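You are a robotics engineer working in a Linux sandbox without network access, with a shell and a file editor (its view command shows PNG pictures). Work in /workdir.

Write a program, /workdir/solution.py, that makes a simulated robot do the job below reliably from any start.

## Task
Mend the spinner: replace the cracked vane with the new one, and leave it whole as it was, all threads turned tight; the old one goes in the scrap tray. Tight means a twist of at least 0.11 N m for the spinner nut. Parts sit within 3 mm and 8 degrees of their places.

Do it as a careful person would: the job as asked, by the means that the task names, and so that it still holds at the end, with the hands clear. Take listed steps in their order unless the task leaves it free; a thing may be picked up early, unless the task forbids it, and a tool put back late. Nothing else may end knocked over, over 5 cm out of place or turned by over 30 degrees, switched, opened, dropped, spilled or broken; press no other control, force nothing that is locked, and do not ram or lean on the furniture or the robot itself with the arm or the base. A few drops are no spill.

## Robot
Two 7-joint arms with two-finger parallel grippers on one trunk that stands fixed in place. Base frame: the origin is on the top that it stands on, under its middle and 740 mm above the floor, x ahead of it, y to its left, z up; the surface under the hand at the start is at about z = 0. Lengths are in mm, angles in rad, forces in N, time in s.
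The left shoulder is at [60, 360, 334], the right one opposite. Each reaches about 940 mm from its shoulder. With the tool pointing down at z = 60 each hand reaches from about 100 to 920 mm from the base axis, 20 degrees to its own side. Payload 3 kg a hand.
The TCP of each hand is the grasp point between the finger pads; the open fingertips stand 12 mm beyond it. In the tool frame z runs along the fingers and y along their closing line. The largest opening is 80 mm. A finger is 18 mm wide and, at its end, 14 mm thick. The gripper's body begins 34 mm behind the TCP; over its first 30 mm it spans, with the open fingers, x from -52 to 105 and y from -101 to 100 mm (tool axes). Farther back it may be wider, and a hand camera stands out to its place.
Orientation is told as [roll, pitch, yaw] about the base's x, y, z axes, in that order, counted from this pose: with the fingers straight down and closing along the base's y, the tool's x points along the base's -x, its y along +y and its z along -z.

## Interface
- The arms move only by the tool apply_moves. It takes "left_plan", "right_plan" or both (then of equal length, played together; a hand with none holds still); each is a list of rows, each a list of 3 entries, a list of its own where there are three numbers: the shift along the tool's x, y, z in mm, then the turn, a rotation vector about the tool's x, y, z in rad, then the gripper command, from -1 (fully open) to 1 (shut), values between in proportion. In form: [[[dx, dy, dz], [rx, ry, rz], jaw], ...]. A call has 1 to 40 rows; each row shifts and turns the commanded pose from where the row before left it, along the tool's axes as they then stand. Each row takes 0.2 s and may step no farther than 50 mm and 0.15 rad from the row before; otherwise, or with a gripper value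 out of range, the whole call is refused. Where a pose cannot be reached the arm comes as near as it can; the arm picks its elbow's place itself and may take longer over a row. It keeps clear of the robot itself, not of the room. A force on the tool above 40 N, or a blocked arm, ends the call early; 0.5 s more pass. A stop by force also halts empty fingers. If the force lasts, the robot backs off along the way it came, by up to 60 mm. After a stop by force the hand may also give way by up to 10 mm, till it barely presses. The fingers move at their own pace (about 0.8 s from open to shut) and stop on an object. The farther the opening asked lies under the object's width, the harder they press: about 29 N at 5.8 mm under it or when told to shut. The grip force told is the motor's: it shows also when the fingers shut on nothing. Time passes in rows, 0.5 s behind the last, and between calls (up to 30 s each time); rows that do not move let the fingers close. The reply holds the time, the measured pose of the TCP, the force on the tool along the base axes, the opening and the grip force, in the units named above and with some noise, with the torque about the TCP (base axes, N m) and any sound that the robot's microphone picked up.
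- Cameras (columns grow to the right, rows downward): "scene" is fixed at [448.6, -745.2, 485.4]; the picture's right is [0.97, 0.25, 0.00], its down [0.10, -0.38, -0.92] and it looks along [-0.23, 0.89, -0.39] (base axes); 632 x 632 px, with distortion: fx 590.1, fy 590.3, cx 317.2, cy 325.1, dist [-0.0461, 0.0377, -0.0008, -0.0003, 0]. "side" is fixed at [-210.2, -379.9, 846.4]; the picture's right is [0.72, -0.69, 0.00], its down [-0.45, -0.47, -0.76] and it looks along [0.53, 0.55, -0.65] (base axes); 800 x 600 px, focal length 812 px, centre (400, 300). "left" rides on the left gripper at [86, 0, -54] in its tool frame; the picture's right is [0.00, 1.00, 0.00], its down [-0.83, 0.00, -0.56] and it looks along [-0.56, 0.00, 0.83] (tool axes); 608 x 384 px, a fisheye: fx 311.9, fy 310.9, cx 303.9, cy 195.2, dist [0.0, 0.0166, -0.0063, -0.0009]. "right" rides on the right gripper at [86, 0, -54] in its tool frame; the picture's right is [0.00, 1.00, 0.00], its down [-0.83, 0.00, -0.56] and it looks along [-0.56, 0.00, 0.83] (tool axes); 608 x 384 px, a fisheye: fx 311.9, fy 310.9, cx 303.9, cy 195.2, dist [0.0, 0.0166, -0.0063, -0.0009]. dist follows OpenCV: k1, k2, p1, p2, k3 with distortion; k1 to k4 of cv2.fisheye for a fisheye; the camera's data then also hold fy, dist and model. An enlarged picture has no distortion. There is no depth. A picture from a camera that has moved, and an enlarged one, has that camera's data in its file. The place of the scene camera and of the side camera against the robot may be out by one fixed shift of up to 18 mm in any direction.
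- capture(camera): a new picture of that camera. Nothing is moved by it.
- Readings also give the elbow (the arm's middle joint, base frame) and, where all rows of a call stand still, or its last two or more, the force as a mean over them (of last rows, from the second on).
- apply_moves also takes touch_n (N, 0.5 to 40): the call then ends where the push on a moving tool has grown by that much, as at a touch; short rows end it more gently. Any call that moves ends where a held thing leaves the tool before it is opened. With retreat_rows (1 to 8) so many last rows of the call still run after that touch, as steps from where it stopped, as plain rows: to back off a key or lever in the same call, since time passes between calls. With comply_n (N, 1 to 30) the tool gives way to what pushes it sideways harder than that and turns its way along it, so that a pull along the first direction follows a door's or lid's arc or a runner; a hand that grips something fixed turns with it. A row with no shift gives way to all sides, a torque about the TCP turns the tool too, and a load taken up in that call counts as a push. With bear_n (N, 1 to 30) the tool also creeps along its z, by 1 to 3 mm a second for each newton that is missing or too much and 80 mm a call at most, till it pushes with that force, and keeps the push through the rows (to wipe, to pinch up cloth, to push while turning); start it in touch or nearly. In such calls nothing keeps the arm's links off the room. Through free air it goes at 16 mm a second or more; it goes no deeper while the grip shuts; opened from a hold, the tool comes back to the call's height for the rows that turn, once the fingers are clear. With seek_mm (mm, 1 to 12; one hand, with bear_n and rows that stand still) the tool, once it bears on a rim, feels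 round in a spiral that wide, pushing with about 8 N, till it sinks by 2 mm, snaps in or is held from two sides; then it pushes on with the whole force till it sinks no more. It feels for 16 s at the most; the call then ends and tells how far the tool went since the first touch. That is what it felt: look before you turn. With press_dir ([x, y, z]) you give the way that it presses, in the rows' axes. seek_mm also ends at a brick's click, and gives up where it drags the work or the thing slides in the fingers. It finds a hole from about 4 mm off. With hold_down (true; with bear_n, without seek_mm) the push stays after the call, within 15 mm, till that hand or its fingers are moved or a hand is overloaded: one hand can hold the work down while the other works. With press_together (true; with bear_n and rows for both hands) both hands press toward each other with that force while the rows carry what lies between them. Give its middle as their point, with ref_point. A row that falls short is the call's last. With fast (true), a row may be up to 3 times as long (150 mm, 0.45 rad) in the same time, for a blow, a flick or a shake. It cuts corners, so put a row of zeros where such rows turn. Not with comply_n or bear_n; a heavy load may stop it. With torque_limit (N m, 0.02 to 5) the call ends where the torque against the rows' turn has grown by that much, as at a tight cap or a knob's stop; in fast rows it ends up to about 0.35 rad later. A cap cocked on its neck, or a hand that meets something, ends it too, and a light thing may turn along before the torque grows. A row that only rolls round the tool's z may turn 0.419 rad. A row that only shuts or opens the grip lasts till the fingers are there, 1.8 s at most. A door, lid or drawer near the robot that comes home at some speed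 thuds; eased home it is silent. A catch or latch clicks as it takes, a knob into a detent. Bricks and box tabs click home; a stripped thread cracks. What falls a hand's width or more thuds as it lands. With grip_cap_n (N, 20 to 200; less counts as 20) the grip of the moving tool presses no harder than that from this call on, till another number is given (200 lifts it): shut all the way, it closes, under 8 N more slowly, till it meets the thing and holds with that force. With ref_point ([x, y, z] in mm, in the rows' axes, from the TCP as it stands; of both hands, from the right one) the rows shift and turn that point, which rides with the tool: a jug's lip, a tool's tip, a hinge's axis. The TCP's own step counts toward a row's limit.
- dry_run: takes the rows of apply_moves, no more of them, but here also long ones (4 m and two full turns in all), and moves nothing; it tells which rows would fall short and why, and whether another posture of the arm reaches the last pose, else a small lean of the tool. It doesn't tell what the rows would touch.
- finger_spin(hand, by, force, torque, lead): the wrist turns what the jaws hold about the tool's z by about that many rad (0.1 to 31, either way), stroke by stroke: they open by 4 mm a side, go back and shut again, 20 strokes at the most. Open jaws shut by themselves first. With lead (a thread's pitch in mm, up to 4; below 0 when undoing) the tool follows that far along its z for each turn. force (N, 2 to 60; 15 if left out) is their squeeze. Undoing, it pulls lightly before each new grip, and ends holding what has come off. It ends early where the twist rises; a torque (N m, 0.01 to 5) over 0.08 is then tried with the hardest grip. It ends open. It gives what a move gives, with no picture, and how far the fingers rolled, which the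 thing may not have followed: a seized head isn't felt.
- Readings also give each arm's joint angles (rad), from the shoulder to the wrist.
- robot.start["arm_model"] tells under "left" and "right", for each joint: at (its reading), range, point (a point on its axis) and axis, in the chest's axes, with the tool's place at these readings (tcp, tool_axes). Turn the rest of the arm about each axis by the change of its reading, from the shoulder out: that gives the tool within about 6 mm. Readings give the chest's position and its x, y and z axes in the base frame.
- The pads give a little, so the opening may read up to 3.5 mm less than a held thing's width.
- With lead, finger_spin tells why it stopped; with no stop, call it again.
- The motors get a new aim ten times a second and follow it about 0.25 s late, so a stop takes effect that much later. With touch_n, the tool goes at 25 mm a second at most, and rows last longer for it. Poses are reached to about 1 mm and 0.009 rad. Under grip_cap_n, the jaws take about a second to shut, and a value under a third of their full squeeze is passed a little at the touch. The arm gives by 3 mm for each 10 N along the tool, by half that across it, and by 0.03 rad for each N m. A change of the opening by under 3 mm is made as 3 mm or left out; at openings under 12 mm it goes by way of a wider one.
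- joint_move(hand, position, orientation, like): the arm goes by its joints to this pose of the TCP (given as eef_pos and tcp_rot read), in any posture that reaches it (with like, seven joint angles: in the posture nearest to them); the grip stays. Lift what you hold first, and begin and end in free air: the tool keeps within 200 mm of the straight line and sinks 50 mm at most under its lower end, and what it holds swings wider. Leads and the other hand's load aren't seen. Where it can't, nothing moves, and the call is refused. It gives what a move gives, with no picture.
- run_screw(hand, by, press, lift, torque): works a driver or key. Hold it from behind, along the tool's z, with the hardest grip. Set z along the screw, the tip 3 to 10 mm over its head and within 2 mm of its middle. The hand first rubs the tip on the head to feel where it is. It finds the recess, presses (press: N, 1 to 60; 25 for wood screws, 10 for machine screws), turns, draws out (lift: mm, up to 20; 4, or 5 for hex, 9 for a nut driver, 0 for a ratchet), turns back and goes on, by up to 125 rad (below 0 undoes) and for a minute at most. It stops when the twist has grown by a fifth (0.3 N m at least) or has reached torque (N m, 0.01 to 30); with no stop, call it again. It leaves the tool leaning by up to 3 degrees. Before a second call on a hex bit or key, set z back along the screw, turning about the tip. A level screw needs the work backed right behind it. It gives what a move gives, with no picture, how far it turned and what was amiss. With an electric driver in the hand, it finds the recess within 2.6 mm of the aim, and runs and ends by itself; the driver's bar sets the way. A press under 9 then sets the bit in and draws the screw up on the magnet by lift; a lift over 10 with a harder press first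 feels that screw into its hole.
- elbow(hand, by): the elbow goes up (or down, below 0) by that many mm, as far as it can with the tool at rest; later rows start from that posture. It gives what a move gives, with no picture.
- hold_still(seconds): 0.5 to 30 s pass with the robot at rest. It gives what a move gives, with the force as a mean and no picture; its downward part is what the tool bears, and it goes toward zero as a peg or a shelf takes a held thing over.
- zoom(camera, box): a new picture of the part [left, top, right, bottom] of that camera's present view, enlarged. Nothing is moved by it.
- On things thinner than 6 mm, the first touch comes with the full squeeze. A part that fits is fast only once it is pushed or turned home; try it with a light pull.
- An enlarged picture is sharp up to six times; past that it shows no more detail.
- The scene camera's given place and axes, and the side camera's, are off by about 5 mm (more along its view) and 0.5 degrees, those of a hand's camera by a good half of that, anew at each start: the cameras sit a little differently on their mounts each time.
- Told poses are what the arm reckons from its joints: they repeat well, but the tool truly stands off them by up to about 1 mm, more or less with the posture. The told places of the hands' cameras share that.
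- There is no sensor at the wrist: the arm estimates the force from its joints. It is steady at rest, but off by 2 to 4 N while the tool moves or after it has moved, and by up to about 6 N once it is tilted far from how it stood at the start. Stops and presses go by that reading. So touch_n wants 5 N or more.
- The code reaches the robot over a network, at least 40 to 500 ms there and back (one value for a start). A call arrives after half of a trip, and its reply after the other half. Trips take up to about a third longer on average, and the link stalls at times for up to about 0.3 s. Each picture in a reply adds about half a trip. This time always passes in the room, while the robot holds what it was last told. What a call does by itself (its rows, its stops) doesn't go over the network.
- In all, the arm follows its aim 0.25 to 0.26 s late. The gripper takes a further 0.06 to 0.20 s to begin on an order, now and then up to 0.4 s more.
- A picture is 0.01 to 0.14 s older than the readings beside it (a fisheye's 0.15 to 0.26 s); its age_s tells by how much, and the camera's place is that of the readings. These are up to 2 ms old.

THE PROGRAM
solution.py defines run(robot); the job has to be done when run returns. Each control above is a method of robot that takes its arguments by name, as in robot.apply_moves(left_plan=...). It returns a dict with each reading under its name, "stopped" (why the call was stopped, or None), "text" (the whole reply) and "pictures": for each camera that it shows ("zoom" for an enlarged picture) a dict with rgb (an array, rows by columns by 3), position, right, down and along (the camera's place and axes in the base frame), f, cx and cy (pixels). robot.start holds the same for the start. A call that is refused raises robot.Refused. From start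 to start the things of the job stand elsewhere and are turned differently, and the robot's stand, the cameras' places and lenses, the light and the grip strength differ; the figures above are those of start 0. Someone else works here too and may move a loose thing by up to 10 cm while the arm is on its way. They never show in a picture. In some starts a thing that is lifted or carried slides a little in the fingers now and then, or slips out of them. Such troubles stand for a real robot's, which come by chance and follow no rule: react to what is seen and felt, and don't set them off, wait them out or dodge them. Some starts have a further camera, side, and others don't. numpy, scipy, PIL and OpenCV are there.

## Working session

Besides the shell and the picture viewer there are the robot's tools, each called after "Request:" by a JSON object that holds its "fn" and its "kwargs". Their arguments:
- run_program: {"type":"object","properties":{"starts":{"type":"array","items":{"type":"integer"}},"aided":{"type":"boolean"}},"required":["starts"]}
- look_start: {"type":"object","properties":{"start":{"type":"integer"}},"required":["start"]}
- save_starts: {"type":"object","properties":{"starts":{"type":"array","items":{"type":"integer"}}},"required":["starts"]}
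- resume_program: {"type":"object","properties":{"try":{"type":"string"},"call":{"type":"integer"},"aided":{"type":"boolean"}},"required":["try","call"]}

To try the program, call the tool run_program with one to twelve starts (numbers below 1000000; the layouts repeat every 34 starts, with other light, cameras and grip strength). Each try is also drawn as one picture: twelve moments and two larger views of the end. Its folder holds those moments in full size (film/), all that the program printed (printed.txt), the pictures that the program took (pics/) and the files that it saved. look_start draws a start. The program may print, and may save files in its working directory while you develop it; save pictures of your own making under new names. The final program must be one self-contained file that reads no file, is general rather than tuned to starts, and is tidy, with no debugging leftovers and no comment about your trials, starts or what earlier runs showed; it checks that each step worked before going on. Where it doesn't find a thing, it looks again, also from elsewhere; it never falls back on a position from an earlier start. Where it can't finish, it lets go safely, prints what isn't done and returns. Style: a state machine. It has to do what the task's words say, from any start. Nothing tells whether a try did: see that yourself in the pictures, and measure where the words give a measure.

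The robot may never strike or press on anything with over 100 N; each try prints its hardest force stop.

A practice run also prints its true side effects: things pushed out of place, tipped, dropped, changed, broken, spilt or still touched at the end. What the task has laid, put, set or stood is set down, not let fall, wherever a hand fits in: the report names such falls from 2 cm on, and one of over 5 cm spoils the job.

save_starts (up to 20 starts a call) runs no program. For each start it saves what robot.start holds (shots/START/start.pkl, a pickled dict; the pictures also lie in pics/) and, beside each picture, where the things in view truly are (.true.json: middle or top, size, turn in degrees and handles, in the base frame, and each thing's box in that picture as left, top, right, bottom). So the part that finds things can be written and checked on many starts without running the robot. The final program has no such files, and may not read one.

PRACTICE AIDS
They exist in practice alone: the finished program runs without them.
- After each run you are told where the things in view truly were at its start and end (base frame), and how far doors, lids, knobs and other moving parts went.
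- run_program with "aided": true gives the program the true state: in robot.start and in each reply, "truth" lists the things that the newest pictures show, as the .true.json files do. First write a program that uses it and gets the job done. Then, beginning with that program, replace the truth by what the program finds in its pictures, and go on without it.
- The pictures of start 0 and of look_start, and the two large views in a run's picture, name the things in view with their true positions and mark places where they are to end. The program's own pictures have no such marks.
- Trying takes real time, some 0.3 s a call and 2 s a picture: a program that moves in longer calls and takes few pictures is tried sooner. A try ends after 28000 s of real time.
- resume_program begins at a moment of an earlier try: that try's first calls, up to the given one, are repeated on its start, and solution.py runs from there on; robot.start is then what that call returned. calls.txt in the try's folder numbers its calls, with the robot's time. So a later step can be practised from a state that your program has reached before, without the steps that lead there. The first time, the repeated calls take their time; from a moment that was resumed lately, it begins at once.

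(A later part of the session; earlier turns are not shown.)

```bash
cd /workdir && cat src/e_hand.py; cat tr.py x3.py; ls runs; ls runs/018* 
```

```text
# ---------------------------------------------------------------- arms and hands

class Arm:
    """One arm: keeps track of its commanded pose and turns stances into rows."""

    def __init__(self, robot, name):
        self.robot, self.name = robot, name
        self.side = 1 if name == "left" else -1
        self.shoulder = np.array([60.0, 360.0 * self.side, 334.0])
        self.jaw = -1.0
        self.shunned = []  # stances that have been tried in vain
        self.adopt(robot.start)

    def read(self, key):
        return np.array(self.reply[f"{self.name}_{key}"], float)

    @property
    def tool(self):
        roll, tilt, yaw = self.read("tcp_rot")
        return tool_pose([*self.read("eef_pos"), yaw, tilt], roll)

    def adopt(self, reply):
        """Take the measured pose as the commanded one, as the robot does after a stop."""
        self.reply = reply
        self.aim = self.tool
        _, self.tilt, yaw = self.read("tcp_rot")
        guess = self.bearing(self.read("eef_pos")) + self.side * self.read("joint angles")[6]
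        self.yaw = guess + wrap(yaw - guess)

    @property
    def stance(self):
        return np.r_[self.aim[:3, 3], self.yaw, self.tilt]

    def bearing(self, place):
        return np.arctan2(place[1] - self.shoulder[1], place[0] - self.shoulder[0])

    def mid_yaw(self, place):
        """The yaw at which the wrist is in the middle of its range."""
        return self.bearing(place) - self.side * np.pi / 4

    def stance_for(self, pose, hold):
        """The stance that brings a part, held so, to that pose."""
        axes = (pose @ inv(hold))[:3, :3]
        yaw, tilt = np.arctan2(-axes[0, 1], axes[1, 1]), np.arctan2(axes[2, 0], -axes[2, 2])
        place = pose[:3, 3] - carry(tool_pose([0, 0, 0, yaw, tilt]), hold[:3, 3])
        return np.r_[place, self.mid_yaw(place) + wrap(yaw - self.mid_yaw(place)), tilt]

    def strain(self, stance):
        """How awkward a stance is for this arm; endless where the arm would have to twist itself."""
        reach = wrist_place(stance) - self.shoulder
        turn, swing = stance[3] - self.mid_yaw(stance), self.side * (stance[3] - self.bearing(stance))
        if norm(reach[:2]) < 300 or abs(turn) > 2.45:
            return np.inf
        inward = max(0, -np.sin(stance[4]) * np.cos(swing))
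        mishaps = sum(alike(stance, other, 30) for other in self.shunned)
        return (((norm(reach) - 500) / 130) ** 2 + (turn / 2) ** 4 + (inward / 0.25) ** 2
                + (np.sin(stance[4]) * (swing - 0.35) / 0.6) ** 2 + 2 * mishaps)

    def forearm(self, stance):
        """The room that the forearm's end takes up; it bulges toward the other arm."""
        wrist = wrist_place(stance)
        pose = turned(self.bearing(wrist) * UP, wrist)
        return Shape(Box((-150, 0), (-65, 65), (-55, 55), pose), Box((-165, -30), (0, -132 * self.side), (-55, 55), pose))

    @property
    def twisted(self):
        return np.abs(self.read("joint angles")[[2, 4]]).max() > 1.4

    def row(self, shift=(0, 0, 0), turn=(0, 0, 0)):
        """One row, rounded as the robot rounds it, and booked."""
        shift, turn = np.round(shift, 1), np.round(turn, 3)
        self.aim = self.aim @ turned(turn, shift)
        return [shift.tolist(), turn.tolist(), self.jaw]

    def rows_to(self, stance, step=40.0, swing=0.125):
        gap = stance - self.stance
        count = int(np.ceil(max(norm(gap[:3]) / step, norm(gap[3:]) / swing) - 0.004))
        rows = []
        for between in np.linspace(self.stance, stance, count + 1)[1:]:
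            move = inv(self.aim) @ tool_pose(between)
            turn = Rotation.from_matrix(move[:3, :3]).as_rotvec()
            rows.append(self.row(move[:3, 3], turn / max(1, norm(turn) / (1.16 * swing))))
        self.yaw, self.tilt = stance[3:]
        return rows

    def rows_over(self, stance, step=40.0, swing=0.125):
        """Rows that rise, cross over and sink to the stance; a short way is crossed lower down."""
        start = self.stance
        height = max(start[2], stance[2]) if alike(at_height(start, stance[2]), stance, 40) else SAFE_HEIGHT
        corners = [at_height(end, max(end[2], height)) for end in (start, stance)]
        return [row for corner in (*corners, stance) for row in self.rows_to(corner, step, swing)]

    def rows_turning(self, angle, lead=0.0, step=0.418):
        """Rows that turn the upright tool about the vertical and follow a thread of that lead."""
        count = int(np.ceil(abs(angle) / step))
        heights = self.aim[2, 3] + np.linspace(0, lead * angle / (2 * np.pi), count + 1)[1:]
        self.yaw += round(angle / count, 3) * count
        return [self.row((0, 0, self.aim[2, 3] - z), (0, 0, -angle / count)) for z in heights]

    def rows_gripping(self, opening):
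        self.jaw = float(np.clip(1 - opening / 40, -1, 1))
        return [self.row()]

    def reaches(self, stances):
        ghost = copy.copy(self)
        rows = [row for stance in stances for row in ghost.rows_over(stance, 200, 0.6)] or [ghost.row()]
        return "every row is in reach" in self.robot.dry_run(**{self.name + "_plan": rows})["text"]

    def play(self, rows, **options):
        """Run rows; tells why they were stopped, if they were."""
        for first in range(0, len(rows), 40):
            self.reply = self.robot.apply_moves(**{self.name + "_plan": rows[first:first + 40]}, **options)
            if self.reply["stopped"]:
                self.adopt(self.reply)
                return self.reply["stopped"]
        return None

    def move(self, rows, **options):
        """Run rows through free air and check that they have arrived. Tells by how much they missed."""
        stopped = self.play(rows, **options)
        error = inv(self.aim) @ self.tool
        shift, turn = error[:3, 3], Rotation.from_matrix(error[:3, :3]).as_rotvec()
        if stopped or norm(shift) > 6 or norm(turn) > 0.05:
            self.adopt(self.reply)
            raise Trouble(stopped or f"the {self.name} arm fell short")
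        self.aim = self.aim @ turned(turn / 2, shift / 2)
        return norm(shift)

    def travel(self, stance):
        """Go to a stance and come to rest there, so that a picture can be taken."""
        self.move(self.rows_over(stance) + [self.row()])

    def settle(self, stance):
        """Go a short way to a stance as exactly as the arm can."""
        for _ in range(3):
            if self.move(self.rows_to(stance, 15)) < 0.6:
                break

    def rise(self, height):
        self.travel(at_height(self.stance, max(height, self.stance[2])))

    def rest(self):
        """Go out of the way, and into a plain posture."""
        place = [400, 400 * self.side, 400]
        self.rise(340)
        try:
            self.adopt(self.robot.joint_move(hand=self.name, position=place, orientation=[0, 0.52, 0], like=REST_JOINTS))
        except self.robot.Refused:
            self.travel(np.r_[place, 0, 0.52])


class Hand(Arm):
    """An arm with its camera and the part that it carries."""

    def __init__(self, robot, name):
        super().__init__(robot, name)
        self.lens = View(robot.start["pictures"][name])
        self.mount = inv(self.tool) @ camera_pose(self.lens.pic)
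        self.offset = np.zeros(3)  # from the camera's told place to its true one, in its own frame
        self.calibrated = False
        self.part = self.hold = None
        self.width = 70.0  # of what the fingers hold or are about to hold

    def calibrate(self):
        """Find the camera's true place on the hand from where it sees the wide open finger pads."""
        view = View(self.robot.capture(camera=self.name)["pictures"][self.name])
        tool = self.tool_in(view)
        pads = view.best_of(PAD_EDGES, tool, shifts((12, 9, 12), 1, tool[:3, :3]), 1, 0.5)
        pads, share = view.refine(PAD_EDGES, pads, (3, 3, 3, 0, 0, 0), (1, 0.6, 0.4), 0.4)
        self.calibrated = share > 0.65
        if self.calibrated:
            self.offset = (tool - pads)[:3, 3] @ camera_pose(view.pic)[:3, :3]
            self.mount = self.mount @ frame(self.offset)

    def tool_in(self, view):
        return camera_pose(view.pic) @ inv(self.mount)

    def picture(self, centre=None, half=0):
        """The camera's whole view, or enlarged the part of it that reaches `half` mm round the centre."""
        if centre is None:
            pic = self.robot.capture(camera=self.name)["pictures"][self.name]
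        else:
            local = carry(inv(self.tool @ self.mount), centre)
            corner = self.lens.clear.shape[::-1]
            pixel = np.clip(self.lens.pixels(carry(camera_pose(self.lens.pic), local)), 0, corner)
            size = max(50, self.lens.pic["f"] * np.arctan(half / norm(local)))
            box = np.clip([pixel - size, pixel + size], 0, corner).astype(int)
            pic = self.robot.zoom(camera=self.name, box=box.ravel().tolist())["pictures"]["zoom"]
        view = View(dict(pic, position=carry(camera_pose(pic), self.offset)))
        view.hide(gripper(float(self.read("opening"))), self.tool_in(view))
        return view

    def look(self, centre=None, half=0):
        """A picture of what lies beyond the hand and its load."""
        view = self.picture(centre, half)
        if self.part:
            view.hide(self.part.shape, self.tool_in(view) @ self.hold)
        return view

    def inspect(self, part):
        """Measure how a part lies between the fingers; tells whether it was seen well."""
        view = self.picture(carry(self.load, part.height * UP), part.zoom)
        tool = self.tool_in(view)
        slides = shifts((7, 0.8, 7), 0.4, tool[:3, :3])
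        pose = view.best_of(HUB_TOP if part.bladed else part.shape, tool @ self.hold, slides, 0.4)
        if part.bladed:
            top = carry(pose, part.height * UP)
            pitches, spins = turns(top, tool[:3, 1], np.r_[-15:16:1.5]), turns(top, pose[:3, 2], np.r_[-15:16])
            pose = view.best_of(part.shape, pose, [pitch @ spin for pitch in pitches for spin in spins], 0.6)
        pose, share = view.refine(part.shape, pose, (2, 2, 2, 0.05, 0.05, 0.05 * part.bladed))
        if share > 0.5:
            self.hold = inv(tool) @ pose
        return share > 0.5

    def height_of(self, part):
        """How high a part between the fingers is seen to stand; as booked if it cannot be made out."""
        self.hold = inv(self.tool) @ part.pose
        self.inspect(part)
        return self.load[2, 3]

    @property
    def load(self):
        """The pose of the part in the fingers."""
        return self.tool @ self.hold

    def feels(self):
        return -3.5 < self.read("opening") - self.width < 1.5

    def play(self, rows, **options):
        stopped = super().play(rows, **options)
        if self.part and not self.feels():
            raise Trouble(f"the {self.part.name} slipped out of the fingers")
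        return stopped

    def lower(self, pose, step, touch):
        """Lower the load to a pose; tells whether it got there without meeting anything."""
        stance = self.stance_for(pose, self.hold)
        if self.play(self.rows_to(at_height(stance, stance[2] + 3), step), touch_n=touch):
            return False
        return not self.play(self.rows_to(at_height(stance, stance[2] - 0.5), 2))

    def let_go(self):
        self.part = None
        self.play(self.rows_gripping(self.width + PLAY))

    def viewpoint(self, stance, rod):
        """The stance near that one from which the rod's tip is seen best."""
        if stance[4] < rad(20):
            return np.r_[rod[:2], 255, stance[3:]]
        eye = carry(tool_pose([0, 0, 0, *stance[3:]]), self.mount[:3, 3])
        return np.r_[(rod - eye + 7 * heading(stance[3]))[:2], 273, stance[3:]]

    def lookouts(self, place):
        """Options for stances high up from which the camera looks at that place."""
        for tilt in rad([10, 34]):
            eye = tool_pose([0, 0, SAFE_HEIGHT, 0, tilt]) @ self.mount
            spot = frame(eye[:3, 3] - eye[:3, 2] * eye[2, 3] / eye[2, 2])
            for pose in spun(frame(place * (1, 1, 0)), np.arange(0, 360, 30)):
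                yield Option(self, self.mount @ inv(eye) @ spot, [pose])


class Option:
    """One way to have a part at a pose, and later at a goal: the hand, its hold, and its stances there."""

    def __init__(self, hand, hold, poses, cost=0.0, width=None):
        self.hand, self.hold, self.poses, self.width = hand, hold, poses, width or hand.width
        self.stances = [hand.stance_for(pose, hold) for pose in poses]
        self.pose, self.stance = poses[0], self.stances[0]
        self.cost = cost + sum(map(hand.strain, self.stances))
import sys,re
# tr.py run  [before] [after] [max troubles]: context round the first troubles
d=sys.argv[1]; b,a,m=[int(x) for x in (sys.argv[2:]+['8','8','3'][len(sys.argv)-2:])]
L=[]
for l in open(f'/workdir/runs/{d}/log.txt'):
    l=re.sub(r"q \[[^\]]*\]","",l.rstrip()); l=re.sub(r"'stops so far[^']*',? ?","",l)
    L.append(l.replace('spinner ','').replace(' vane','').replace(', ',' ').replace('the commanded pose is now the measured one','').replace('(the readings are from after the stop)','')[:190])
idx=[i for i,l in enumerate(L) if 'TROUBLE' in l or 'Traceback' in l][:m]; keep=sorted({j for i in idx for j in range(max(0,i-b),min(len(L),i+a+1))})
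last=-2
for j in keep:
    if j!=last+1: print('...')
    print(L[j]); last=j


def EXPERIMENT(spy):
    rng = np.random.default_rng(int(abs(spy.start['right_eef_pos'][1]) * 10 + abs(spy.start['left_eef_pos'][0]) * 1000) + SEED)
    job = Job(spy); carries = [0]; picks = set(rng.choice(np.arange(1, 14), SLIPS, replace=False).tolist()); log('PICKS', picks)
    def hook(name, kw):
        key = job.hand.name + '_plan'
        if name != 'apply_moves' or not job.hand.part or key not in kw or spy.state not in ('set_down', 'fit', 'scrap') or len(kw[key]) < 9 or 'touch_n' in kw: return
        carries[0] += 1
        if carries[0] not in picks: return
        rows = [list(r) for r in kw[key]]; k = int(rng.integers(1, len(rows) - 2))
        for r in rows[k:]: r[2] = 1 - (job.hand.part.width + 8) / 40
        log('INJECT slip', job.hand.part.name, k, 'of', len(rows)); spy.fake = 'injected slip'
        return {key: rows[:k + 2] + [[[0, 0, 0], [0, 0, 0], rows[-1][2]]]}
    spy.hook = hook; job.run()
SEED, SLIPS = 0, 3
003_start0
004_start0
005_start0
006_start0
007_start0
008_start0
008_start1
008_start2
008_start3
009_start0
009_start2
010_start0
010_start1
010_start12
010_start17
010_start19
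010_start2
010_start3
010_start9
011_start1
011_start10
011_start11
011_start13
011_start14
011_start15
011_start3
011_start4
011_start5
011_start6
011_start7
011_start8
012_start0
012_start11
012_start12
012_start14
012_start16
012_start17
012_start18
012_start20
012_start21
012_start23
012_start5
012_start9
013_start0
014_start0
014_start1
014_start10
014_start11
014_start2
014_start3
014_start4
014_start5
014_start6
014_start7
014_start8
014_start9
015_start12
015_start13
015_start14
015_start15
015_start16
015_start17
015_start18
015_start19
015_start20
015_start21
015_start22
015_start23
016_start12
016_start13
016_start14
016_start15
016_start16
016_start17
016_start18
016_start19
016_start20
016_start21
016_start22
016_start23
017_start20
018_start46
018_start47
018_start48
018_start49
018_start50
018_start51
018_start52
018_start53
018_start54
018_start55
018_start56
018_start57
runs/018_start46:
calls.txt
film
film.png
log.txt
pics
printed.txt
rec.pkl
solution.py

runs/018_start47:
calls.txt
film
film.png
log.txt
pics
printed.txt
rec.pkl
solution.py

runs/018_start48:
calls.txt
film
film.png
log.txt
pics
printed.txt
rec.pkl
solution.py

runs/018_start49:
calls.txt
film
film.png
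log.txt
pics
printed.txt
rec.pkl
solution.py

runs/018_start50:
calls.txt
film
film.png
log.txt
pics
printed.txt
rec.pkl
solution.py

runs/018_start51:
calls.txt
film
film.png
log.txt
pics
printed.txt
rec.pkl
solution.py

runs/018_start52:
calls.txt
film
film.png
log.txt
pics
printed.txt
rec.pkl
solution.py

runs/018_start53:
calls.txt
film
film.png
log.txt
pics
printed.txt
rec.pkl
solution.py

runs/018_start54:
calls.txt
film
film.png
log.txt
pics
printed.txt
rec.pkl
solution.py

runs/018_start55:
calls.txt
film
film.png
log.txt
pics
printed.txt
rec.pkl
solution.py

runs/018_start56:
calls.txt
film
film.png
log.txt
pics
printed.txt
rec.pkl
solution.py

runs/018_start57:
calls.txt
film
film.png
log.txt
pics
printed.txt
rec.pkl
solution.py
```

```bash
cd /workdir && python3 tr.py 018_start54 6 10 6 | cut -c1-170 | head -120; cat lg2.py n4.py; cat src/z_dev.py
```

```text
...
== park nut
   plan ('right' 2.8 [[225 1 14 100 0]])
== set_down nut
INJECT slip nut 14 of 19
#35 99.5 r [224.9 1.1 118.4] [-0.002 -0.002 1.747] F [0.7 -1.3 0.2] M 0.06 o 34.2  ['heard: thud']
      >> nut [224 1 7 -5 0]
!! TROUBLE the nut slipped out of the fingers
== recover nut
#36 100.4 r [224.9 1.2 118.5] [-0.002 -0.002 1.747] F [0.7 -1.3 0.2] M 0.07 o 34.2 
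#37 101.4 r [224.9 1.2 118.4] [-0.002 -0.002 1.747] F [0.8 -1.2 0.2] M 0.07 o 34.2 
== search nut
   @38 candidates nut [[225 0 7]] sh [0.85]
   @39 locate nut [223.6 -0.8 1.7] y-0.0 t0.6 ERR [-0.4 -1.8 1.7] score 0.78 sh [0.44 0.42 0.91]
== approach washer
   plan ('right' 0.1 [[328 114 203 110 0]])
#41 104.9 r [224.9 1.2 118.5] [-0.002 -0.002 1.747] F [0.7 -1.4 0.2] M 0.07 o 37.2 
#42 107.8 r [329.6 114.4 254.6] [0.003 0.005 1.916] F [0.9 -0.5 -0.1] M -0.08 o 37.2 
...
== approach cracked
#93 203.4 l [200.2 47.3 340.4] [0.002 0.784 -1.74] F [1.1 1.8 1.2] M -0.07 o 27.2 
#94 205.5 l [399.7 401.0 400.1] [-0.002 0.518 0.002] F [-0.5 -0.1 0.6] M -0.03 o 27.2 
   plan ('right' 3.3 [[328 116 137 50 45] [322 -167 45 63 45]])
#96 206.8 r [400.3 -400.6 400.1] [0.0 0.517 0.003] F [1.7 0.0 0.8] M -0.08 o 31.1 
#97 210.5 r [348.3 122.3 291.2] [0.002 0.787 0.841] F [0.9 -0.7 0.5] M 0.12 o 31.1 
!! TROUBLE the right arm fell short
== recover cracked
#98 211.5 r [348.3 122.2 291.2] [0.002 0.785 0.839] F [0.9 -0.8 0.5] M 0.13 o 31.1 
#99 212.4 r [348.3 122.2 291.2] [0.002 0.785 0.839] F [0.9 -0.7 0.5] M 0.13 o 31.1 
== approach cracked
   plan ('right' 2.5 [[329 115 137 30 45] [322 -167 45 43 45]])
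#101 214.2 r [348.3 122.2 291.2] [0.002 0.785 0.839] F [0.9 -0.7 0.5] M 0.13 o 31.1 
#102 215.9 r [354.0 127.7 272.8] [0.0 0.78 0.518] F [1.6 -0.8 2.0] M 0.06 o 31.1 
   @103 align True [327.1 113.3 0.0] y-50.5 t0.0 ERR [0.1 -1.7 0.0] 0.5 sh [0.7 0.79]
   @104 tip None [327.4 114.8 0.0] y-50.5 t0.0 ERR [0.4 -0.2 0.0] 0.5 sh [0.75]
== grasp cracked
...
      >> new [341 395 65 -97 0]
   plan ('left' 1.6 [[329 115 137 19 45]])
== fit new
INJECT slip new 9 of 15
#133 268.3 l [350.9 199.4 289.8] [0.005 0.789 0.107] F [-0.7 1.1 -0.7] M 0.11 o 29.4  ['heard: thud']
      >> new [340 195 12 -75 87]; green [271 241 20 -57 0]
!! TROUBLE the new slipped out of the fingers
== recover new
#134 269.8 l [351.0 199.5 289.6] [0.004 0.789 0.107] F [-0.7 0.9 -0.5] M 0.09 o 32.5 
#135 270.7 l [351.0 199.5 289.6] [0.004 0.789 0.107] F [-0.9 1.0 -0.5] M 0.11 o 32.5 
== search new
   @136 candidates new [[341 193 11] [357 135 11] [325 251 11]] sh [0.63]
   @137 locate new [359.7 199.5 10.6] y-74.8 t88.0 ERR [0.3 -0.6 -0.7] true tilt 87 score 0.60 sh [0.49 0.2 0.73]
== read new
   plan ('left' 47.0 [[360 200 73 -165 0]])
#139 280.4 l [361.1 199.0 73.4] [0.002 0.003 -2.883] F [0.7 -0.6 2.1] M 0.2 o 32.5 
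   @140 locate new [357.0 200.2 10.3] y-74.8 t86.9 ERR [-2.4 0.2 -0.6] true tilt 87 score 0.56 sh [0.43 0.33 0.64]
...
== park new
   plan ('right' 29.7 [[451 -326 16 -20 40]])
== set_down new
INJECT slip new 19 of 31
#178 353.5 r [432.9 -239.2 289.4] [0.004 0.712 0.016] F [2.5 -0.5 0.9] M 0.12 o 40.0 
      >> new [432 -239 285 -179 88]
!! TROUBLE injected slip
== recover new
== lift new
== park new
   plan ('right' 29.8 [[476 -326 16 -40 40]])
== set_down new
#180 361.6 r [476.8 -326.1 50.9] [-0.002 0.691 -0.695] F [1.2 0.8 1.3] M 0.23 o 39.8 
      >> new [476 -325 44 140 90]
   @181 inspect new False [462.9 -340.5 45.2] y140.7 t87.0 ERR [-0.4 -0.1 2.3] true tilt 90 hold [-2.5 -20.0 5.3] sh [0.42]
#182 364.2 r [476.9 -325.8 20.1] [-0.002 0.693 -0.695] F [0.8 -1.1 -0.2] M 0.01 o 39.8 
      >> new [476 -325 13 140 90]
...
#201 404.6 l [200.2 248.8 75.6] [0.011 1.221 -1.389] F [2.8 5.7 -0.5] M 0.15 o 20.2 
      >> new [198 274 63 -179 80]
   @202 inspect new False [200.6 247.4 34.8] y-170.5 t8.3 ERR [2.0 -23.8 -8.4] true tilt 80 hold [-38.8 0.0 12.6] sh [0.17]
#203 406.7 l [200.0 248.3 69.5] [0.021 1.21 -1.377] F [1.6 3.0 5.7] M 0.05 o 20.2  ['stopped in row 2 (left hand): the force on the tool changed by as much as was asked; 
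      >> red [327 115 62 -51 2]; low spacer [327 115 89 -51 2]; new [198 273 57 -179 80]
   lower False
!! TROUBLE the new met something on its way down
== recover new
== lift new
#204 408.0 l [200.3 248.4 85.1] [-0.028 1.218 -1.403] F [1.8 3.8 1.9] M 0.12 o 20.2 
      >> red [328 115 62 -51 0]; low spacer [328 115 89 -51 0]; new [197 274 73 -178 80]
== park new
   plan ('left' 11.6 [[200 249 42 -80 70]])
== set_down new
#206 423.8 l [200.1 248.5 77.5] [-0.016 1.225 -1.41] F [1.3 7.2 1.1] M 0.06 o 20.2 
      >> new [197 274 65 -179 80]
   @207 inspect new False [200.1 247.2 36.7] y-170.3 t8.1 ERR [2.7 -24.1 -8.5] true tilt 80 hold [-38.8 0.0 12.6] sh [0.22]
#208 425.9 l [199.8 247.9 69.8] [0.019 1.213 -1.375] F [3.3 4.3 3.2] M 0.23 o 20.2  ['stopped in row 3 (left hand): the force on the tool changed by as much as was asked;
      >> red [327 115 62 -51 2]; low spacer [327 115 89 -50 2]; new [197 273 57 -179 80]
   lower False
!! TROUBLE the new met something on its way down
== recover new
== lift new
#209 427.3 l [200.5 249.0 86.0] [-0.017 1.229 -1.396] F [2.0 3.8 1.9] M 0.05 o 20.2 
      >> red [328 115 62 -51 0]; low spacer [328 115 89 -51 0]; new [197 274 74 -178 81]
== park new
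   plan ('left' 11.1 [[301 450 50 0 70]])
== set_down new
#211 448.4 l [301.6 449.6 85.8] [0.012 1.224 0.009] F [-1.2 4.0 0.9] M 0.44 o 20.2 
      >> new [276 452 74 -99 80]
   @212 inspect new False [303.0 449.8 45.0] y-90.5 t8.2 ERR [24.1 -2.3 -9.2] true tilt 80 hold [-38.8 0.0 12.6] sh [0.27]
import sys,re
# lg2.py run from to : compact log lines
d=sys.argv[1]; a,b=int(sys.argv[2]),int(sys.argv[3])
for i,l in enumerate(open(f'/workdir/runs/{d}/log.txt'),1):
    if a<=i<=b:
        l=re.sub(r"q \[[^\]]*\]","",l.rstrip()); l=re.sub(r"'(stops so far|hardest press)[^']*',? ?","",l)
        if len(sys.argv)>4 and l.startswith('#') and "['" not in l and 'dry' not in l: continue
        print(l.replace('spinner ','').replace(' vane','').replace(', ',' ').replace('the commanded pose is now the measured one','').replace('(the readings are from after the stop)','')[:170])
from nt import *
import sys
ims=[]
for a in sys.argv[1:]:
    d,idx=a.split(':'); idx=[int(x) for x in idx.split(',')]
    for i,h,v,r in pics('runs/'+d):
        if i in idx: ims.append(label(masked(v),d[4:]+' '+str(i)))
sheet(ims,2 if len(ims)<5 else 3 if len(ims)<7 else 4,700 if len(ims)<5 else 500 if len(ims)<7 else 390)


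# ================================================================ development wrapper
import pickle, traceback
LOG = open('log.txt', 'w', buffering=1)
def log(*a): print(*a, file=LOG)
TN = {'nut': ('spinner nut', 14), 'washer': ('thrust washer', 9), 'green vane': ('green vane', 40), 'spacer': ('vane spacer', 14), 'cracked vane': ('cracked vane', 40), 'new vane': ('new vane', 40), 'red vane': ('red vane', 40), 'spinner': ('spinner foot', 216), 'vane board': ('vane board', 24), 'scrap tray': ('scrap tray', 8), 'leaflet': ('spinner leaflet', 266)}
class Spy:
    def __init__(s, robot):
        s.robot, s.start, s.Refused = robot, robot.start, robot.Refused; s.T = {}; s.upd(robot.start); s.n = 0; s.hook = s.fake = None
        s.rec = open('rec.pkl', 'wb'); s.keep('start', {}, robot.start)
    def keep(s, name, kw, r):
        r = dict(r); r['pictures'] = {k: dict(p, rgb=cv2.imencode('.png', p['rgb'])[1]) for k, p in r.get('pictures', {}).items()}
        pickle.dump((name, kw, r), s.rec); s.rec.flush()
    def upd(s, r):
        out = []
        for t in r.get('truth', []):
            n = t['name']
            if n == 'scrap': t = dict(t, centre=t['top'], tilt=0); n = 'scrap tray'
            elif n == 'scrap tray': continue
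            if 'centre' not in t or 'yaw' not in t: continue
            if n == 'vane spacer' and abs(t['centre'][2] - 89) < 2.5 and (n not in s.T or abs(s.T[n]['centre'][2] - 89) > 2.5) and norm(np.subtract(t['centre'], s.T.get('spinner foot', t)['centre'])[:2]) < 5: n = 'low spacer'
            t = dict(t); o = s.T.get(n)
            if o is None or np.abs(np.array(t['centre']) - o['shown'][:3]).max() > 1.1 or abs(t['yaw'] - o['shown'][3]) > 1.1 or abs(t['tilt'] - o['shown'][4]) > 0.9:
                t['shown'] = np.r_[t['centre'], t['yaw'], t['tilt']]; out.append(f"{n} {t['shown'].astype(int).tolist()}")
            else: t['shown'] = o['shown']
            s.T[n] = t
        return out
    def __getattr__(s, name):
        def call(**kw):
            if s.hook: kw = s.hook(name, kw) or kw
            r = getattr(s.robot, name)(**kw); s.n += 1
            if s.fake: r = dict(r, stopped=s.fake); s.fake = None
            s.keep(name, kw, r)
            moved = s.upd(r)
            h = 'left' if 'left_plan' in kw or kw.get('hand') == 'left' else 'right'
            if name == 'dry_run':
                if 'every row' not in r['text']: log(f'#{s.n} dry', h, r['text'][:200].replace('\n', ' | '))
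            elif h + '_eef_pos' in r:
                extra = [l[:110] for l in r['text'].split('\n') if not l.startswith(('left', 'right', 'chest', 'clock', 'head'))]
                log(f"#{s.n} {r['clock']:.1f} {h[0]}", r[h+'_eef_pos'], r[h+'_tcp_rot'], 'F', r[h+'_ft_force'], 'M', r[h+'_moment'][2], 'o', r[h+'_opening'], 'q', np.round(r[h+'_joint angles'], 1).tolist(), extra or '')
            if moved: log('      >>', '; '.join(moved))
            return r
        return call
def instrument(spy):
    shares = []
    def cmp(name, pose):
        if pose is None: return 'none'
        out = f'{np.round(pose[:3, 3], 1).tolist()} y{np.degrees(yaw_of(pose)):.1f} t{np.degrees(np.arccos(min(1, pose[2, 2]))):.1f}'
        t = spy.T.get(TN[name][0])
        if t and (t['tilt'] > 3 or pose[2, 2] < .998):
            out += f" ERR {np.round(carry(pose, TN[name][1]/2*UP) - t['centre'], 1).tolist()} true tilt {t['tilt']}"
        elif t:
            p = turned(rad(t['yaw'])*UP, np.array(t['centre']) - TN[name][1]/2*UP)
            if name in ('vane board', 'leaflet'): p = p @ turned([0, 0, np.pi/2])
            if name == 'leaflet': p = p @ frame([-96, 0, 0])
            out += f' ERR {np.round((pose - p)[:3, 3], 1).tolist()}'
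            if name not in ('nut', 'washer', 'spacer'): out += f' {np.degrees(wrap(yaw_of(pose) - yaw_of(p), np.pi)):.1f}'
        return out
    def patch(cls, name, after):
        old = getattr(cls, name)
        def new(*a, **k):
            r = old(*a, **k); after(r, *a); return r
        setattr(cls, name, new)
    def tell(what, *a): log(f'   @{spy.n}', what, *a, 'sh', [round(float(x), 2) for x in shares[-3:]]); shares.clear()
    patch(View, 'refine', lambda r, *a: shares.append(r[1]))
    patch(View, 'search', lambda r, *a: shares.append(r[0][0]))
    patch(Thing, 'match', lambda r, t, *a: tell('match', t.name, cmp(t.name, r[0]), f'score {r[1]:.2f}'))
    patch(Part, 'locate', lambda r, t, *a: tell('locate', t.name, cmp(t.name, r[0]), f'score {r[1]:.2f}'))
    patch(Part, 'candidates', lambda r, t, *a: tell('candidates', t.name, np.round(r).astype(int).tolist()))
    patch(Scene, 'skew', lambda r, s, t, *a: tell('skew', t.name, r if r is None else round(float(np.degrees(r)), 1)))
    patch(Scene, 'align_spinner', lambda r, s, *a: tell('align', r, cmp('spinner', s.foot.pose)))
    patch(Scene, 'find_tip', lambda r, s, *a: tell('tip', r, cmp('spinner', s.foot.pose)))
    patch(Hand, 'inspect', lambda r, h, p: tell('inspect', p.name, r, cmp(p.name, h.load), 'hold', np.round(h.hold[:3, 3], 1).tolist()))
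    patch(Hand, 'calibrate', lambda r, h: tell('calibrate', h.name, np.round(h.offset, 1).tolist()))
    patch(Hand, 'lower', lambda r, h, *a: log(f'   lower {r}'))
    patch(Job, 'resists', lambda r, j: log('   resists', r))
    patch(Job, 'plan', lambda r, j, *a: log('   plan', j.option and (j.option.hand.name, round(float(j.option.cost), 1), [np.round(s*[1, 1, 1, 57.3, 57.3]).astype(int).tolist() for s in j.option.stances])))
    def state(name):
        old = getattr(Job, name)
        def new(j):
            log(f'== {name} {j.part.name}'); spy.state, spy.job = name, j
            try: return old(j)
            except Trouble as e: log('!! TROUBLE', e); raise
        new.__name__ = name; setattr(Job, name, new)
    for n in STATES:
        if hasattr(Job, n): state(n)
STATES = 'survey search read approach grasp unscrew lift park scrap set_down fit verify screw tighten check recover finish unload'.split()
def run(robot):
    spy = Spy(robot); instrument(spy)
    try: EXPERIMENT(spy) if 'EXPERIMENT' in globals() else Job(spy).run()
    except Exception: log(traceback.format_exc()); raise
```

```bash
cd /workdir && grep -n "INJECT\|TROUBLE" runs/018_start54/log.txt | head -12; awk '/#139 /,/#203 /' runs/018_start54/log.txt | grep -v "^#" | sed 's/spinner //; s/ vane//g; s/, / /g' | cut -c1-150 | head -90
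```

```text
58:INJECT slip nut 14 of 19
61:!! TROUBLE the nut slipped out of the fingers
157:!! TROUBLE the right arm fell short
210:INJECT slip new vane 9 of 15
213:!! TROUBLE the new vane slipped out of the fingers
281:INJECT slip new vane 19 of 31
284:!! TROUBLE injected slip
327:!! TROUBLE the new vane met something on its way down
341:!! TROUBLE the new vane met something on its way down
393:!! TROUBLE the new vane slipped out of the fingers
407:!! TROUBLE the right arm fell short
413:!! TROUBLE the right arm fell short
   @140 locate new [357.0 200.2 10.3] y-74.8 t86.9 ERR [-2.4 0.2 -0.6] true tilt 87 score 0.56 sh [0.43 0.33 0.64]
== approach new
   plan None
   plan ('left' 3.6 [[277 252 41 30 45] [329 115 191 -1 45]])
   @144 locate green [271.3 241.4 -0.8] y-56.6 t0.6 ERR [0.3 0.4 -0.8] 0.4 score 0.55 sh [0.21 0.18 0.71]
== approach new
   plan None
   plan ('left' 4.3 [[273 242 41 23 45] [329 116 191 29 45]])
   @148 locate green [271.5 241.2 -1.2] y-56.3 t0.3 ERR [0.5 0.2 -1.2] 0.7 score 0.42 sh [0.17 0.22 0.53]
== grasp green
   @151 locate green [271.1 241.0 -1.7] y-56.5 t0.3 ERR [0.1 -0.0 -1.7] 0.5 score 0.44 sh [0.52 0.83 0.53]
== lift green
      >> green [271 241 66 -56 0]
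== park green
   plan ('left' 4.4 [[327 326 49 20 45]])
== set_down green
      >> green [324 325 63 -55 2]
   @158 inspect green True [325.3 325.1 44.7] y-55.1 t2.2 ERR [0.3 0.1 1.7] -0.1 hold [-27.0 0.1 28.5] sh [0.75]
      >> green [325 325 30 -55 2]
   lower True
      >> green [325 324 29 -55 0]
   @163 locate green [325.7 324.1 8.5] y-55.0 t0.5 ERR [0.7 0.1 -0.5] -0.0 score 0.44 sh [0.18 0.16 0.52]
== approach new
   plan ('right' 34.3 [[338 197 16 105 45]])
   @169 locate new [359.0 199.4 10.0] y-74.9 t87.0 ERR [-0.3 -0.6 -0.9] true tilt 87 score 0.53 sh [0.5 0.1 0.71]
== grasp new
   @172 locate new [358.9 199.2 9.9] y-74.6 t86.1 ERR [-0.4 -0.9 -0.7] true tilt 87 score 0.41 sh [0.57 0.71 0.58]
      >> new [339 195 12 -75 88]
== lift new
      >> new [339 195 46 -75 88]
== park new
   plan ('right' 29.7 [[451 -326 16 -20 40]])
== set_down new
INJECT slip new 19 of 31
      >> new [432 -239 285 -179 88]
!! TROUBLE injected slip
== recover new
== lift new
== park new
   plan ('right' 29.8 [[476 -326 16 -40 40]])
== set_down new
      >> new [476 -325 44 140 90]
   @181 inspect new False [462.9 -340.5 45.2] y140.7 t87.0 ERR [-0.4 -0.1 2.3] true tilt 90 hold [-2.5 -20.0 5.3] sh [0.42]
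      >> new [476 -325 13 140 90]
      >> new [476 -325 11 140 90]
   lower True
   @186 locate new [463.1 -340.3 9.6] y140.4 t90.3 ERR [-0.2 -0.9 -1.5] true tilt 90 score 0.59 sh [0.41 0.17 0.71]
== approach new
   plan ('left' 13.6 [[489 -309 15 -130 -12]])
   @192 locate new [461.9 -340.7 10.7] y140.5 t90.0 ERR [-1.4 -1.3 0.7] true tilt 90 score 0.66 sh [0.28 0.31 0.75]
== grasp new
   @196 locate new [461.7 -340.6 10.3] y140.5 t90.1 ERR [-1.6 -1.1 0.2] true tilt 90 score 0.41 sh [0.46 0.86 0.48]
== lift new
      >> new [475 -324 44 141 90]
== park new
   plan ('left' 9.6 [[200 249 42 -80 70]])
== set_down new
      >> new [198 274 63 -179 80]
   @202 inspect new False [200.6 247.4 34.8] y-170.5 t8.3 ERR [2.0 -23.8 -8.4] true tilt 80 hold [-38.8 0.0 12.6] sh [0.17]
```

```bash
cd /workdir && rm -f my/s1.png; python3 n4.py 018_start54:196,202,207,212; awk '/#196 /,/#203 /' runs/018_start54/log.txt | cut -c1-220; awk '/#211 /,/#260 /' runs/018_start54/log.txt | grep -v "^#" | sed 's/spinner //; s/ vane//g; s/, / /g' | cut -c1-150 | head -70
```

```text
      >> new [276 452 74 -99 80]
   @212 inspect new False [303.0 449.8 45.0] y-90.5 t8.2 ERR [24.1 -2.3 -9.2] true tilt 80 hold [-38.8 0.0 12.6] sh [0.27]
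      >> new [276 452 42 -99 80]
      >> new [276 452 38 -99 80]
   lower True
      >> new [268 453 20 -102 90]
   @217 locate new [291.8 446.9 29.7] y-104.7 t89.6 ERR [4.5 -1.1 9.8] true tilt 90 score 0.00 sh [0.33 0.24 0.33]
== search new
   @218 candidates new [[269 452 20] [253 394 29]] sh [0.42]
   @219 locate new [286.9 448.3 18.3] y-101.6 t89.9 ERR [-0.7 -0.7 -1.7] true tilt 90 score 0.42 sh [0.71 0.46 0.5]
   @220 locate new [280.3 401.2 33.3] y-98.8 t88.1 ERR [-7.4 -48.6 14.0] true tilt 90 score 0.00 sh [0.16 0.19 0.25]
== approach new
   plan ('right' 40.1 [[268 452 25 258 15]])
   @228 locate new [249.9 454.6 18.6] y-101.9 t89.5 ERR [1.5 -2.5 -1.2] true tilt 90 score 0.49 sh [0.23 0.17 0.81]
== approach new
   plan ('right' 39.9 [[269 450 25 258 15]])
   @235 locate new [249.6 454.8 18.9] y-101.8 t89.9 ERR [1.2 -2.3 -1.0] true tilt 90 score 0.49 sh [0.25 0.14 0.81]
== grasp new
   @238 locate new [250.0 454.7 19.0] y-101.8 t89.1 ERR [1.6 -2.4 -0.7] true tilt 90 score 0.50 sh [0.63 0.78 0.64]
== lift new
      >> new [269 451 20 -99 90]
!! TROUBLE the new slipped out of the fingers
== recover new
== search new
   @246 candidates new [[269 448 20] [277 508 29] [261 388 20]] sh [0.68]
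   @247 locate new [250.5 452.0 19.2] y81.1 t90.1 ERR [1.2 -2.1 -0.8] true tilt 90 score 0.59 sh [0.44 0.15 0.81]
== read new
   plan None
== approach new
!! TROUBLE the right arm fell short
== recover new
== approach new
!! TROUBLE the right arm fell short
== recover new
== approach new
!! TROUBLE the right arm fell short
== recover new
== approach new
```

View /workdir/my/s1.png

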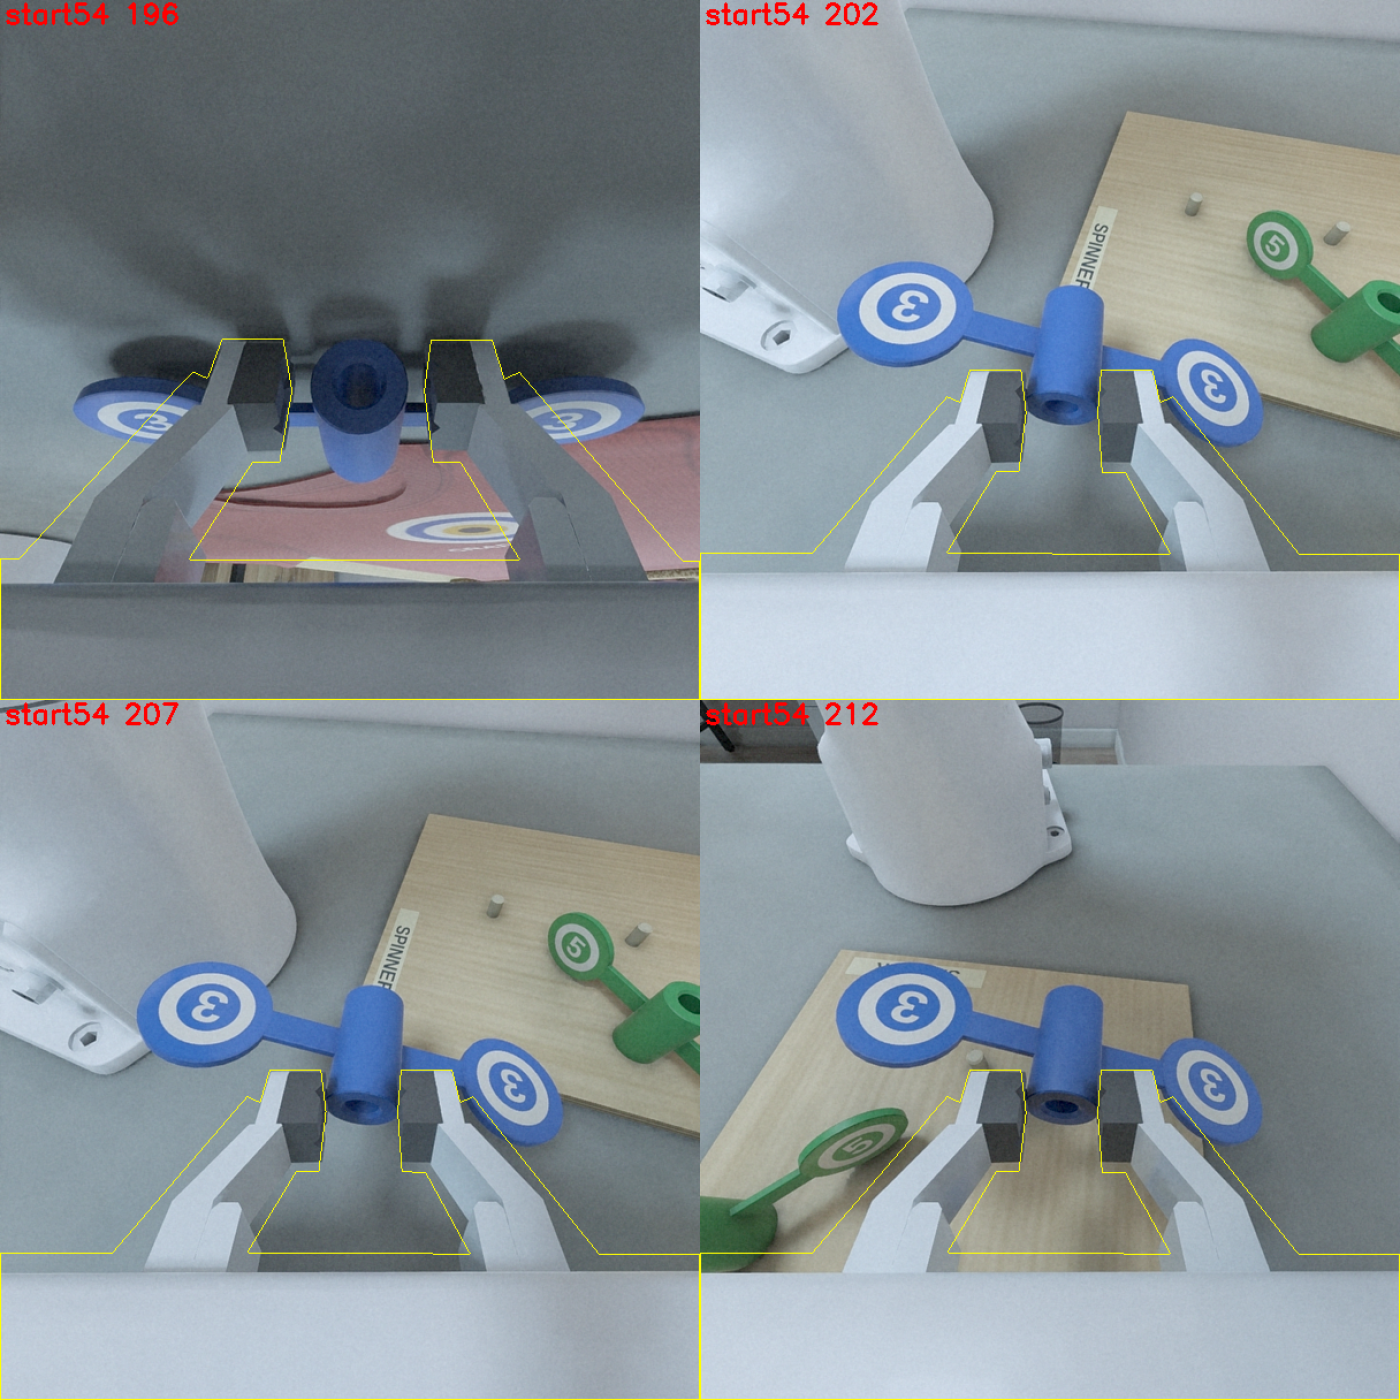

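```bash
cd /workdir && awk '/#194 /,/#203 /' runs/018_start54/log.txt | cut -c1-200; awk '/#236 /,/#262 /' runs/018_start54/log.txt | sed 's/spinner //; s/ vane//g; s/, / /g' | cut -c1-210 | head -50
```

```text
#194 384.3 l [488.1, -309.3, 64.3] [0.002, -0.202, -2.258] F [-0.9, -1.0, -1.3] M 0.03 o 31.6 q [0.7, 1.2, 0.4, 0.9, -0.3, 1.0, -1.2] 
#195 387.0 l [487.9, -309.1, 15.1] [0.002, -0.202, -2.258] F [0.3, -0.5, 1.3] M 0.16 o 31.6 q [0.7, 1.3, 0.4, 0.9, -0.3, 1.0, -1.2] 
   @196 locate new vane [461.7, -340.6, 10.3] y140.5 t90.1 ERR [-1.6, -1.1, 0.2] true tilt 90 score 0.41 sh [0.46, 0.86, 0.48]
#197 388.4 l [488.8, -308.1, 15.5] [-0.007, -0.206, -2.265] F [-1.3, -1.1, 0.7] M 0.2 o 31.6 q [0.7, 1.3, 0.4, 0.9, -0.3, 1.0, -1.3] 
#198 389.8 l [488.7, -308.0, 15.3] [-0.003, -0.215, -2.266] F [-1.3, -1.0, -1.2] M 0.18 o 21.0 q [0.7, 1.3, 0.4, 0.9, -0.3, 1.0, -1.3] 
== lift new vane
#199 392.0 l [488.3, -307.9, 48.4] [-0.005, -0.213, -2.265] F [-0.9, 1.1, 1.0] M 0.13 o 21.0 q [0.7, 1.2, 0.4, 0.9, -0.3, 1.0, -1.3] 
      >> new vane [475, -324, 44, 141, 90]
== park new vane
   plan ('left', 9.6, [[200, 249, 42, -80, 70]])
== set_down new vane
#201 404.6 l [200.2, 248.8, 75.6] [0.011, 1.221, -1.389] F [2.8, 5.7, -0.5] M 0.15 o 20.2 q [0.6, 0.4, 0.4, 2.6, -0.5, 1.4, 0.1] 
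      >> new vane [198, 274, 63, -179, 80]
   @202 inspect new vane False [200.6, 247.4, 34.8] y-170.5 t8.3 ERR [2.0, -23.8, -8.4] true tilt 80 hold [-38.8, 0.0, 12.6] sh [0.17]
#203 406.7 l [200.0, 248.3, 69.5] [0.021, 1.21, -1.377] F [1.6, 3.0, 5.7] M 0.05 o 20.2 q [0.6, 0.4, 0.4, 2.6, -0.5, 1.4, 0.1] ['stopped in row 2 (left hand): the force on the tool changed by as much 
#236 484.3 r [268.9 450.6 73.5] [0.0 0.257 -1.775] F [-0.3 -0.4 -0.1] M -0.09 o 49.8 q [0.9 1.4 0.9 0.8 -1.0 1.0 -2.9] 
#237 487.0 r [269.5 449.9 24.4] [0.0 0.257 -1.775] F [-0.2 -0.5 -0.1] M 0.05 o 49.8 q [1.0 1.5 0.9 0.7 -1.0 0.9 -2.9] 
   @238 locate new [250.0 454.7 19.0] y-101.8 t89.1 ERR [1.6 -2.4 -0.7] true tilt 90 score 0.50 sh [0.63 0.78 0.64]
#239 488.5 r [269.7 450.0 24.6] [0.0 0.248 -1.777] F [0.8 -0.5 0.3] M -0.09 o 49.8 q [1.0 1.5 0.9 0.7 -1.0 1.0 -2.9] 
#240 489.4 r [269.3 451.2 24.3] [0.0 0.248 -1.775] F [0.5 0.2 0.4] M -0.16 o 49.8 q [1.0 1.5 0.9 0.6 -1.0 1.0 -3.0] 
#241 490.4 r [270.1 451.1 24.3] [-0.002 0.239 -1.777] F [0.7 -0.6 0.2] M 0.03 o 49.8 q [1.0 1.5 0.9 0.6 -1.0 1.0 -3.0] 
#242 492.0 r [269.8 451.2 24.4] [-0.002 0.239 -1.775] F [0.6 -0.6 0.5] M 0.01 o 39.8 q [1.0 1.5 0.9 0.6 -1.0 1.0 -3.0] 
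== lift new
#243 493.8 r [268.6 451.4 49.3] [0.0 0.241 -1.775] F [0.4 0.0 0.3] M -0.01 o 7.6 q [1.0 1.5 0.9 0.7 -1.0 1.0 -2.9] ['stopped in row 3 (right hand): the held thing left the tool; the commanded pose is now the me
      >> new [269 451 20 -99 90]
!! TROUBLE the new slipped out of the fingers
== recover new
#244 495.4 r [268.6 451.4 49.1] [0.002 0.241 -1.777] F [0.4 -0.8 0.2] M 0.07 o 50.1 q [1.0 1.5 0.9 0.7 -1.0 1.0 -2.9] 
#245 496.7 r [268.4 451.3 100.1] [0.002 0.241 -1.777] F [-0.2 1.4 0.1] M -0.03 o 50.1 q [0.9 1.4 0.9 0.8 -1.0 1.0 -2.9] 
== search new
   @246 candidates new [[269 448 20] [277 508 29] [261 388 20]] sh [0.68]
   @247 locate new [250.5 452.0 19.2] y81.1 t90.1 ERR [1.2 -2.1 -0.8] true tilt 90 score 0.59 sh [0.44 0.15 0.81]
== read new
#248 dry right right hand would fall short: row 2 3 4 5 6 (row 2: the arm is stretched; short by 5.0 mm and 0.384 rad; no clear posture reaches the last pose from here)
#249 dry right right hand would fall short: row 3 4 5 6 7 8 9 10 11 (row 3: the arm is stretched; short by 5.0 mm and 0.559 rad; no clear posture reaches the last pose from here)
#250 dry right right hand would fall short: row 2 3 4 5 6 7 8 9 (row 2: the arm is stretched; short by 2.0 mm and 0.244 rad; no clear posture reaches the last pose from here; it does with the tool turned by [
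   plan None
== approach new
#251 501.9 r [268.0 449.7 308.9] [-0.002 0.239 -1.775] F [-0.9 0.3 -0.4] M -0.26 o 50.1 q [1.1 1.2 0.9 0.5 -0.8 1.4 -3.0] 
!! TROUBLE the right arm fell short
== recover new
#252 502.9 r [268.1 449.8 309.1] [-0.002 0.239 -1.775] F [0.0 -0.8 0.3] M -0.19 o 50.1 q [1.1 1.2 0.9 0.4 -0.8 1.4 -3.1] 
#253 503.8 r [268.0 449.8 309.1] [-0.002 0.239 -1.775] F [0.1 -0.7 0.2] M -0.18 o 50.1 q [1.1 1.2 0.9 0.4 -0.8 1.4 -3.1] 
== approach new
#254 505.2 r [267.8 447.8 319.0] [-0.002 0.241 -1.775] F [-0.6 1.8 0.3] M -0.28 o 50.1 q [1.1 1.2 0.9 0.5 -0.8 1.4 -3.1] 
!! TROUBLE the right arm fell short
== recover new
#255 506.2 r [267.8 447.8 319.0] [-0.002 0.241 -1.775] F [-0.7 1.8 0.2] M -0.28 o 50.1 q [1.1 1.2 0.9 0.5 -0.8 1.4 -3.1] 
#256 507.1 r [267.8 447.8 319.0] [-0.002 0.241 -1.775] F [-0.6 1.9 0.2] M -0.27 o 50.1 q [1.1 1.2 0.9 0.5 -0.8 1.4 -3.1] 
== approach new
#257 508.3 r [267.3 446.2 329.6] [-0.005 0.246 -1.775] F [-1.1 -1.0 -0.5] M -0.04 o 50.1 q [1.1 1.2 0.9 0.4 -0.8 1.4 -3.1] 
!! TROUBLE the right arm fell short
== recover new
#258 509.2 r [267.3 446.1 329.5] [-0.003 0.244 -1.775] F [-1.0 -1.1 -0.6] M -0.03 o 50.1 q [1.1 1.2 0.9 0.4 -0.8 1.4 -3.1] 
#259 510.2 r [267.3 446.1 329.5] [-0.003 0.244 -1.775] F [-1.0 -1.0 -0.5] M -0.04 o 50.1 q [1.1 1.2 0.9 0.4 -0.8 1.4 -3.1] 
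== approach new
#260 511.5 r [266.2 444.2 339.4] [-0.003 0.248 -1.775] F [0.9 0.1 -0.4] M -0.08 o 50.1 q [1.1 1.2 0.9 0.4 -0.8 1.4 -3.1] 
#261 516.5 r [399.9 -400.3 399.8] [0.003 0.52 0.002] F [1.2 -1.0 0.7] M -0.01 o 50.1 q [-0.0 -0.3 -0.1 2.2 -0.1 1.8 -0.1] 
   plan ('left' 15.5 [[291 446 26 -9 30]])
#263 517.6 l [400.2 399.8 400.1] [-0.002 0.522 -0.002] F [-0.1 1.0 -0.6] M 0.15 o 31.1 q [0.0 -0.3 -0.1 2.2 -0.1 1.8 -0.1] 
#264 520.8 l [291.8 445.2 75.3] [-0.005 0.527 -0.157] F [-0.1 1.8 -0.7] M 0.08 o 31.1 q [-0.1 0.0 -0.2 2.9 -0.3 0.8 -0.2] 
   @265 locate new [250.0 453.9 18.3] y81.2 t89.6 ERR [0.8 -0.1 -1.6] true tilt 90 score 0.66 sh [0.55 0.14 0.8]
== grasp new
#266 523.2 l [290.6 447.1 75.2] [0.0 0.511 -0.154] F [1.4 -0.9 1.3] M -0.01 o 31.1 q [-0.1 0.0 -0.2 2.9 -0.3 0.7 -0.2] 
#267 526.0 l [291.3 447.5 25.5] [0.0 0.515 -0.154] F [-0.6 1.4 0.4] M 0.2 o 31.1 q [-0.1 0.2 -0.2 2.8 -0.3 0.6 -0.1] 
```

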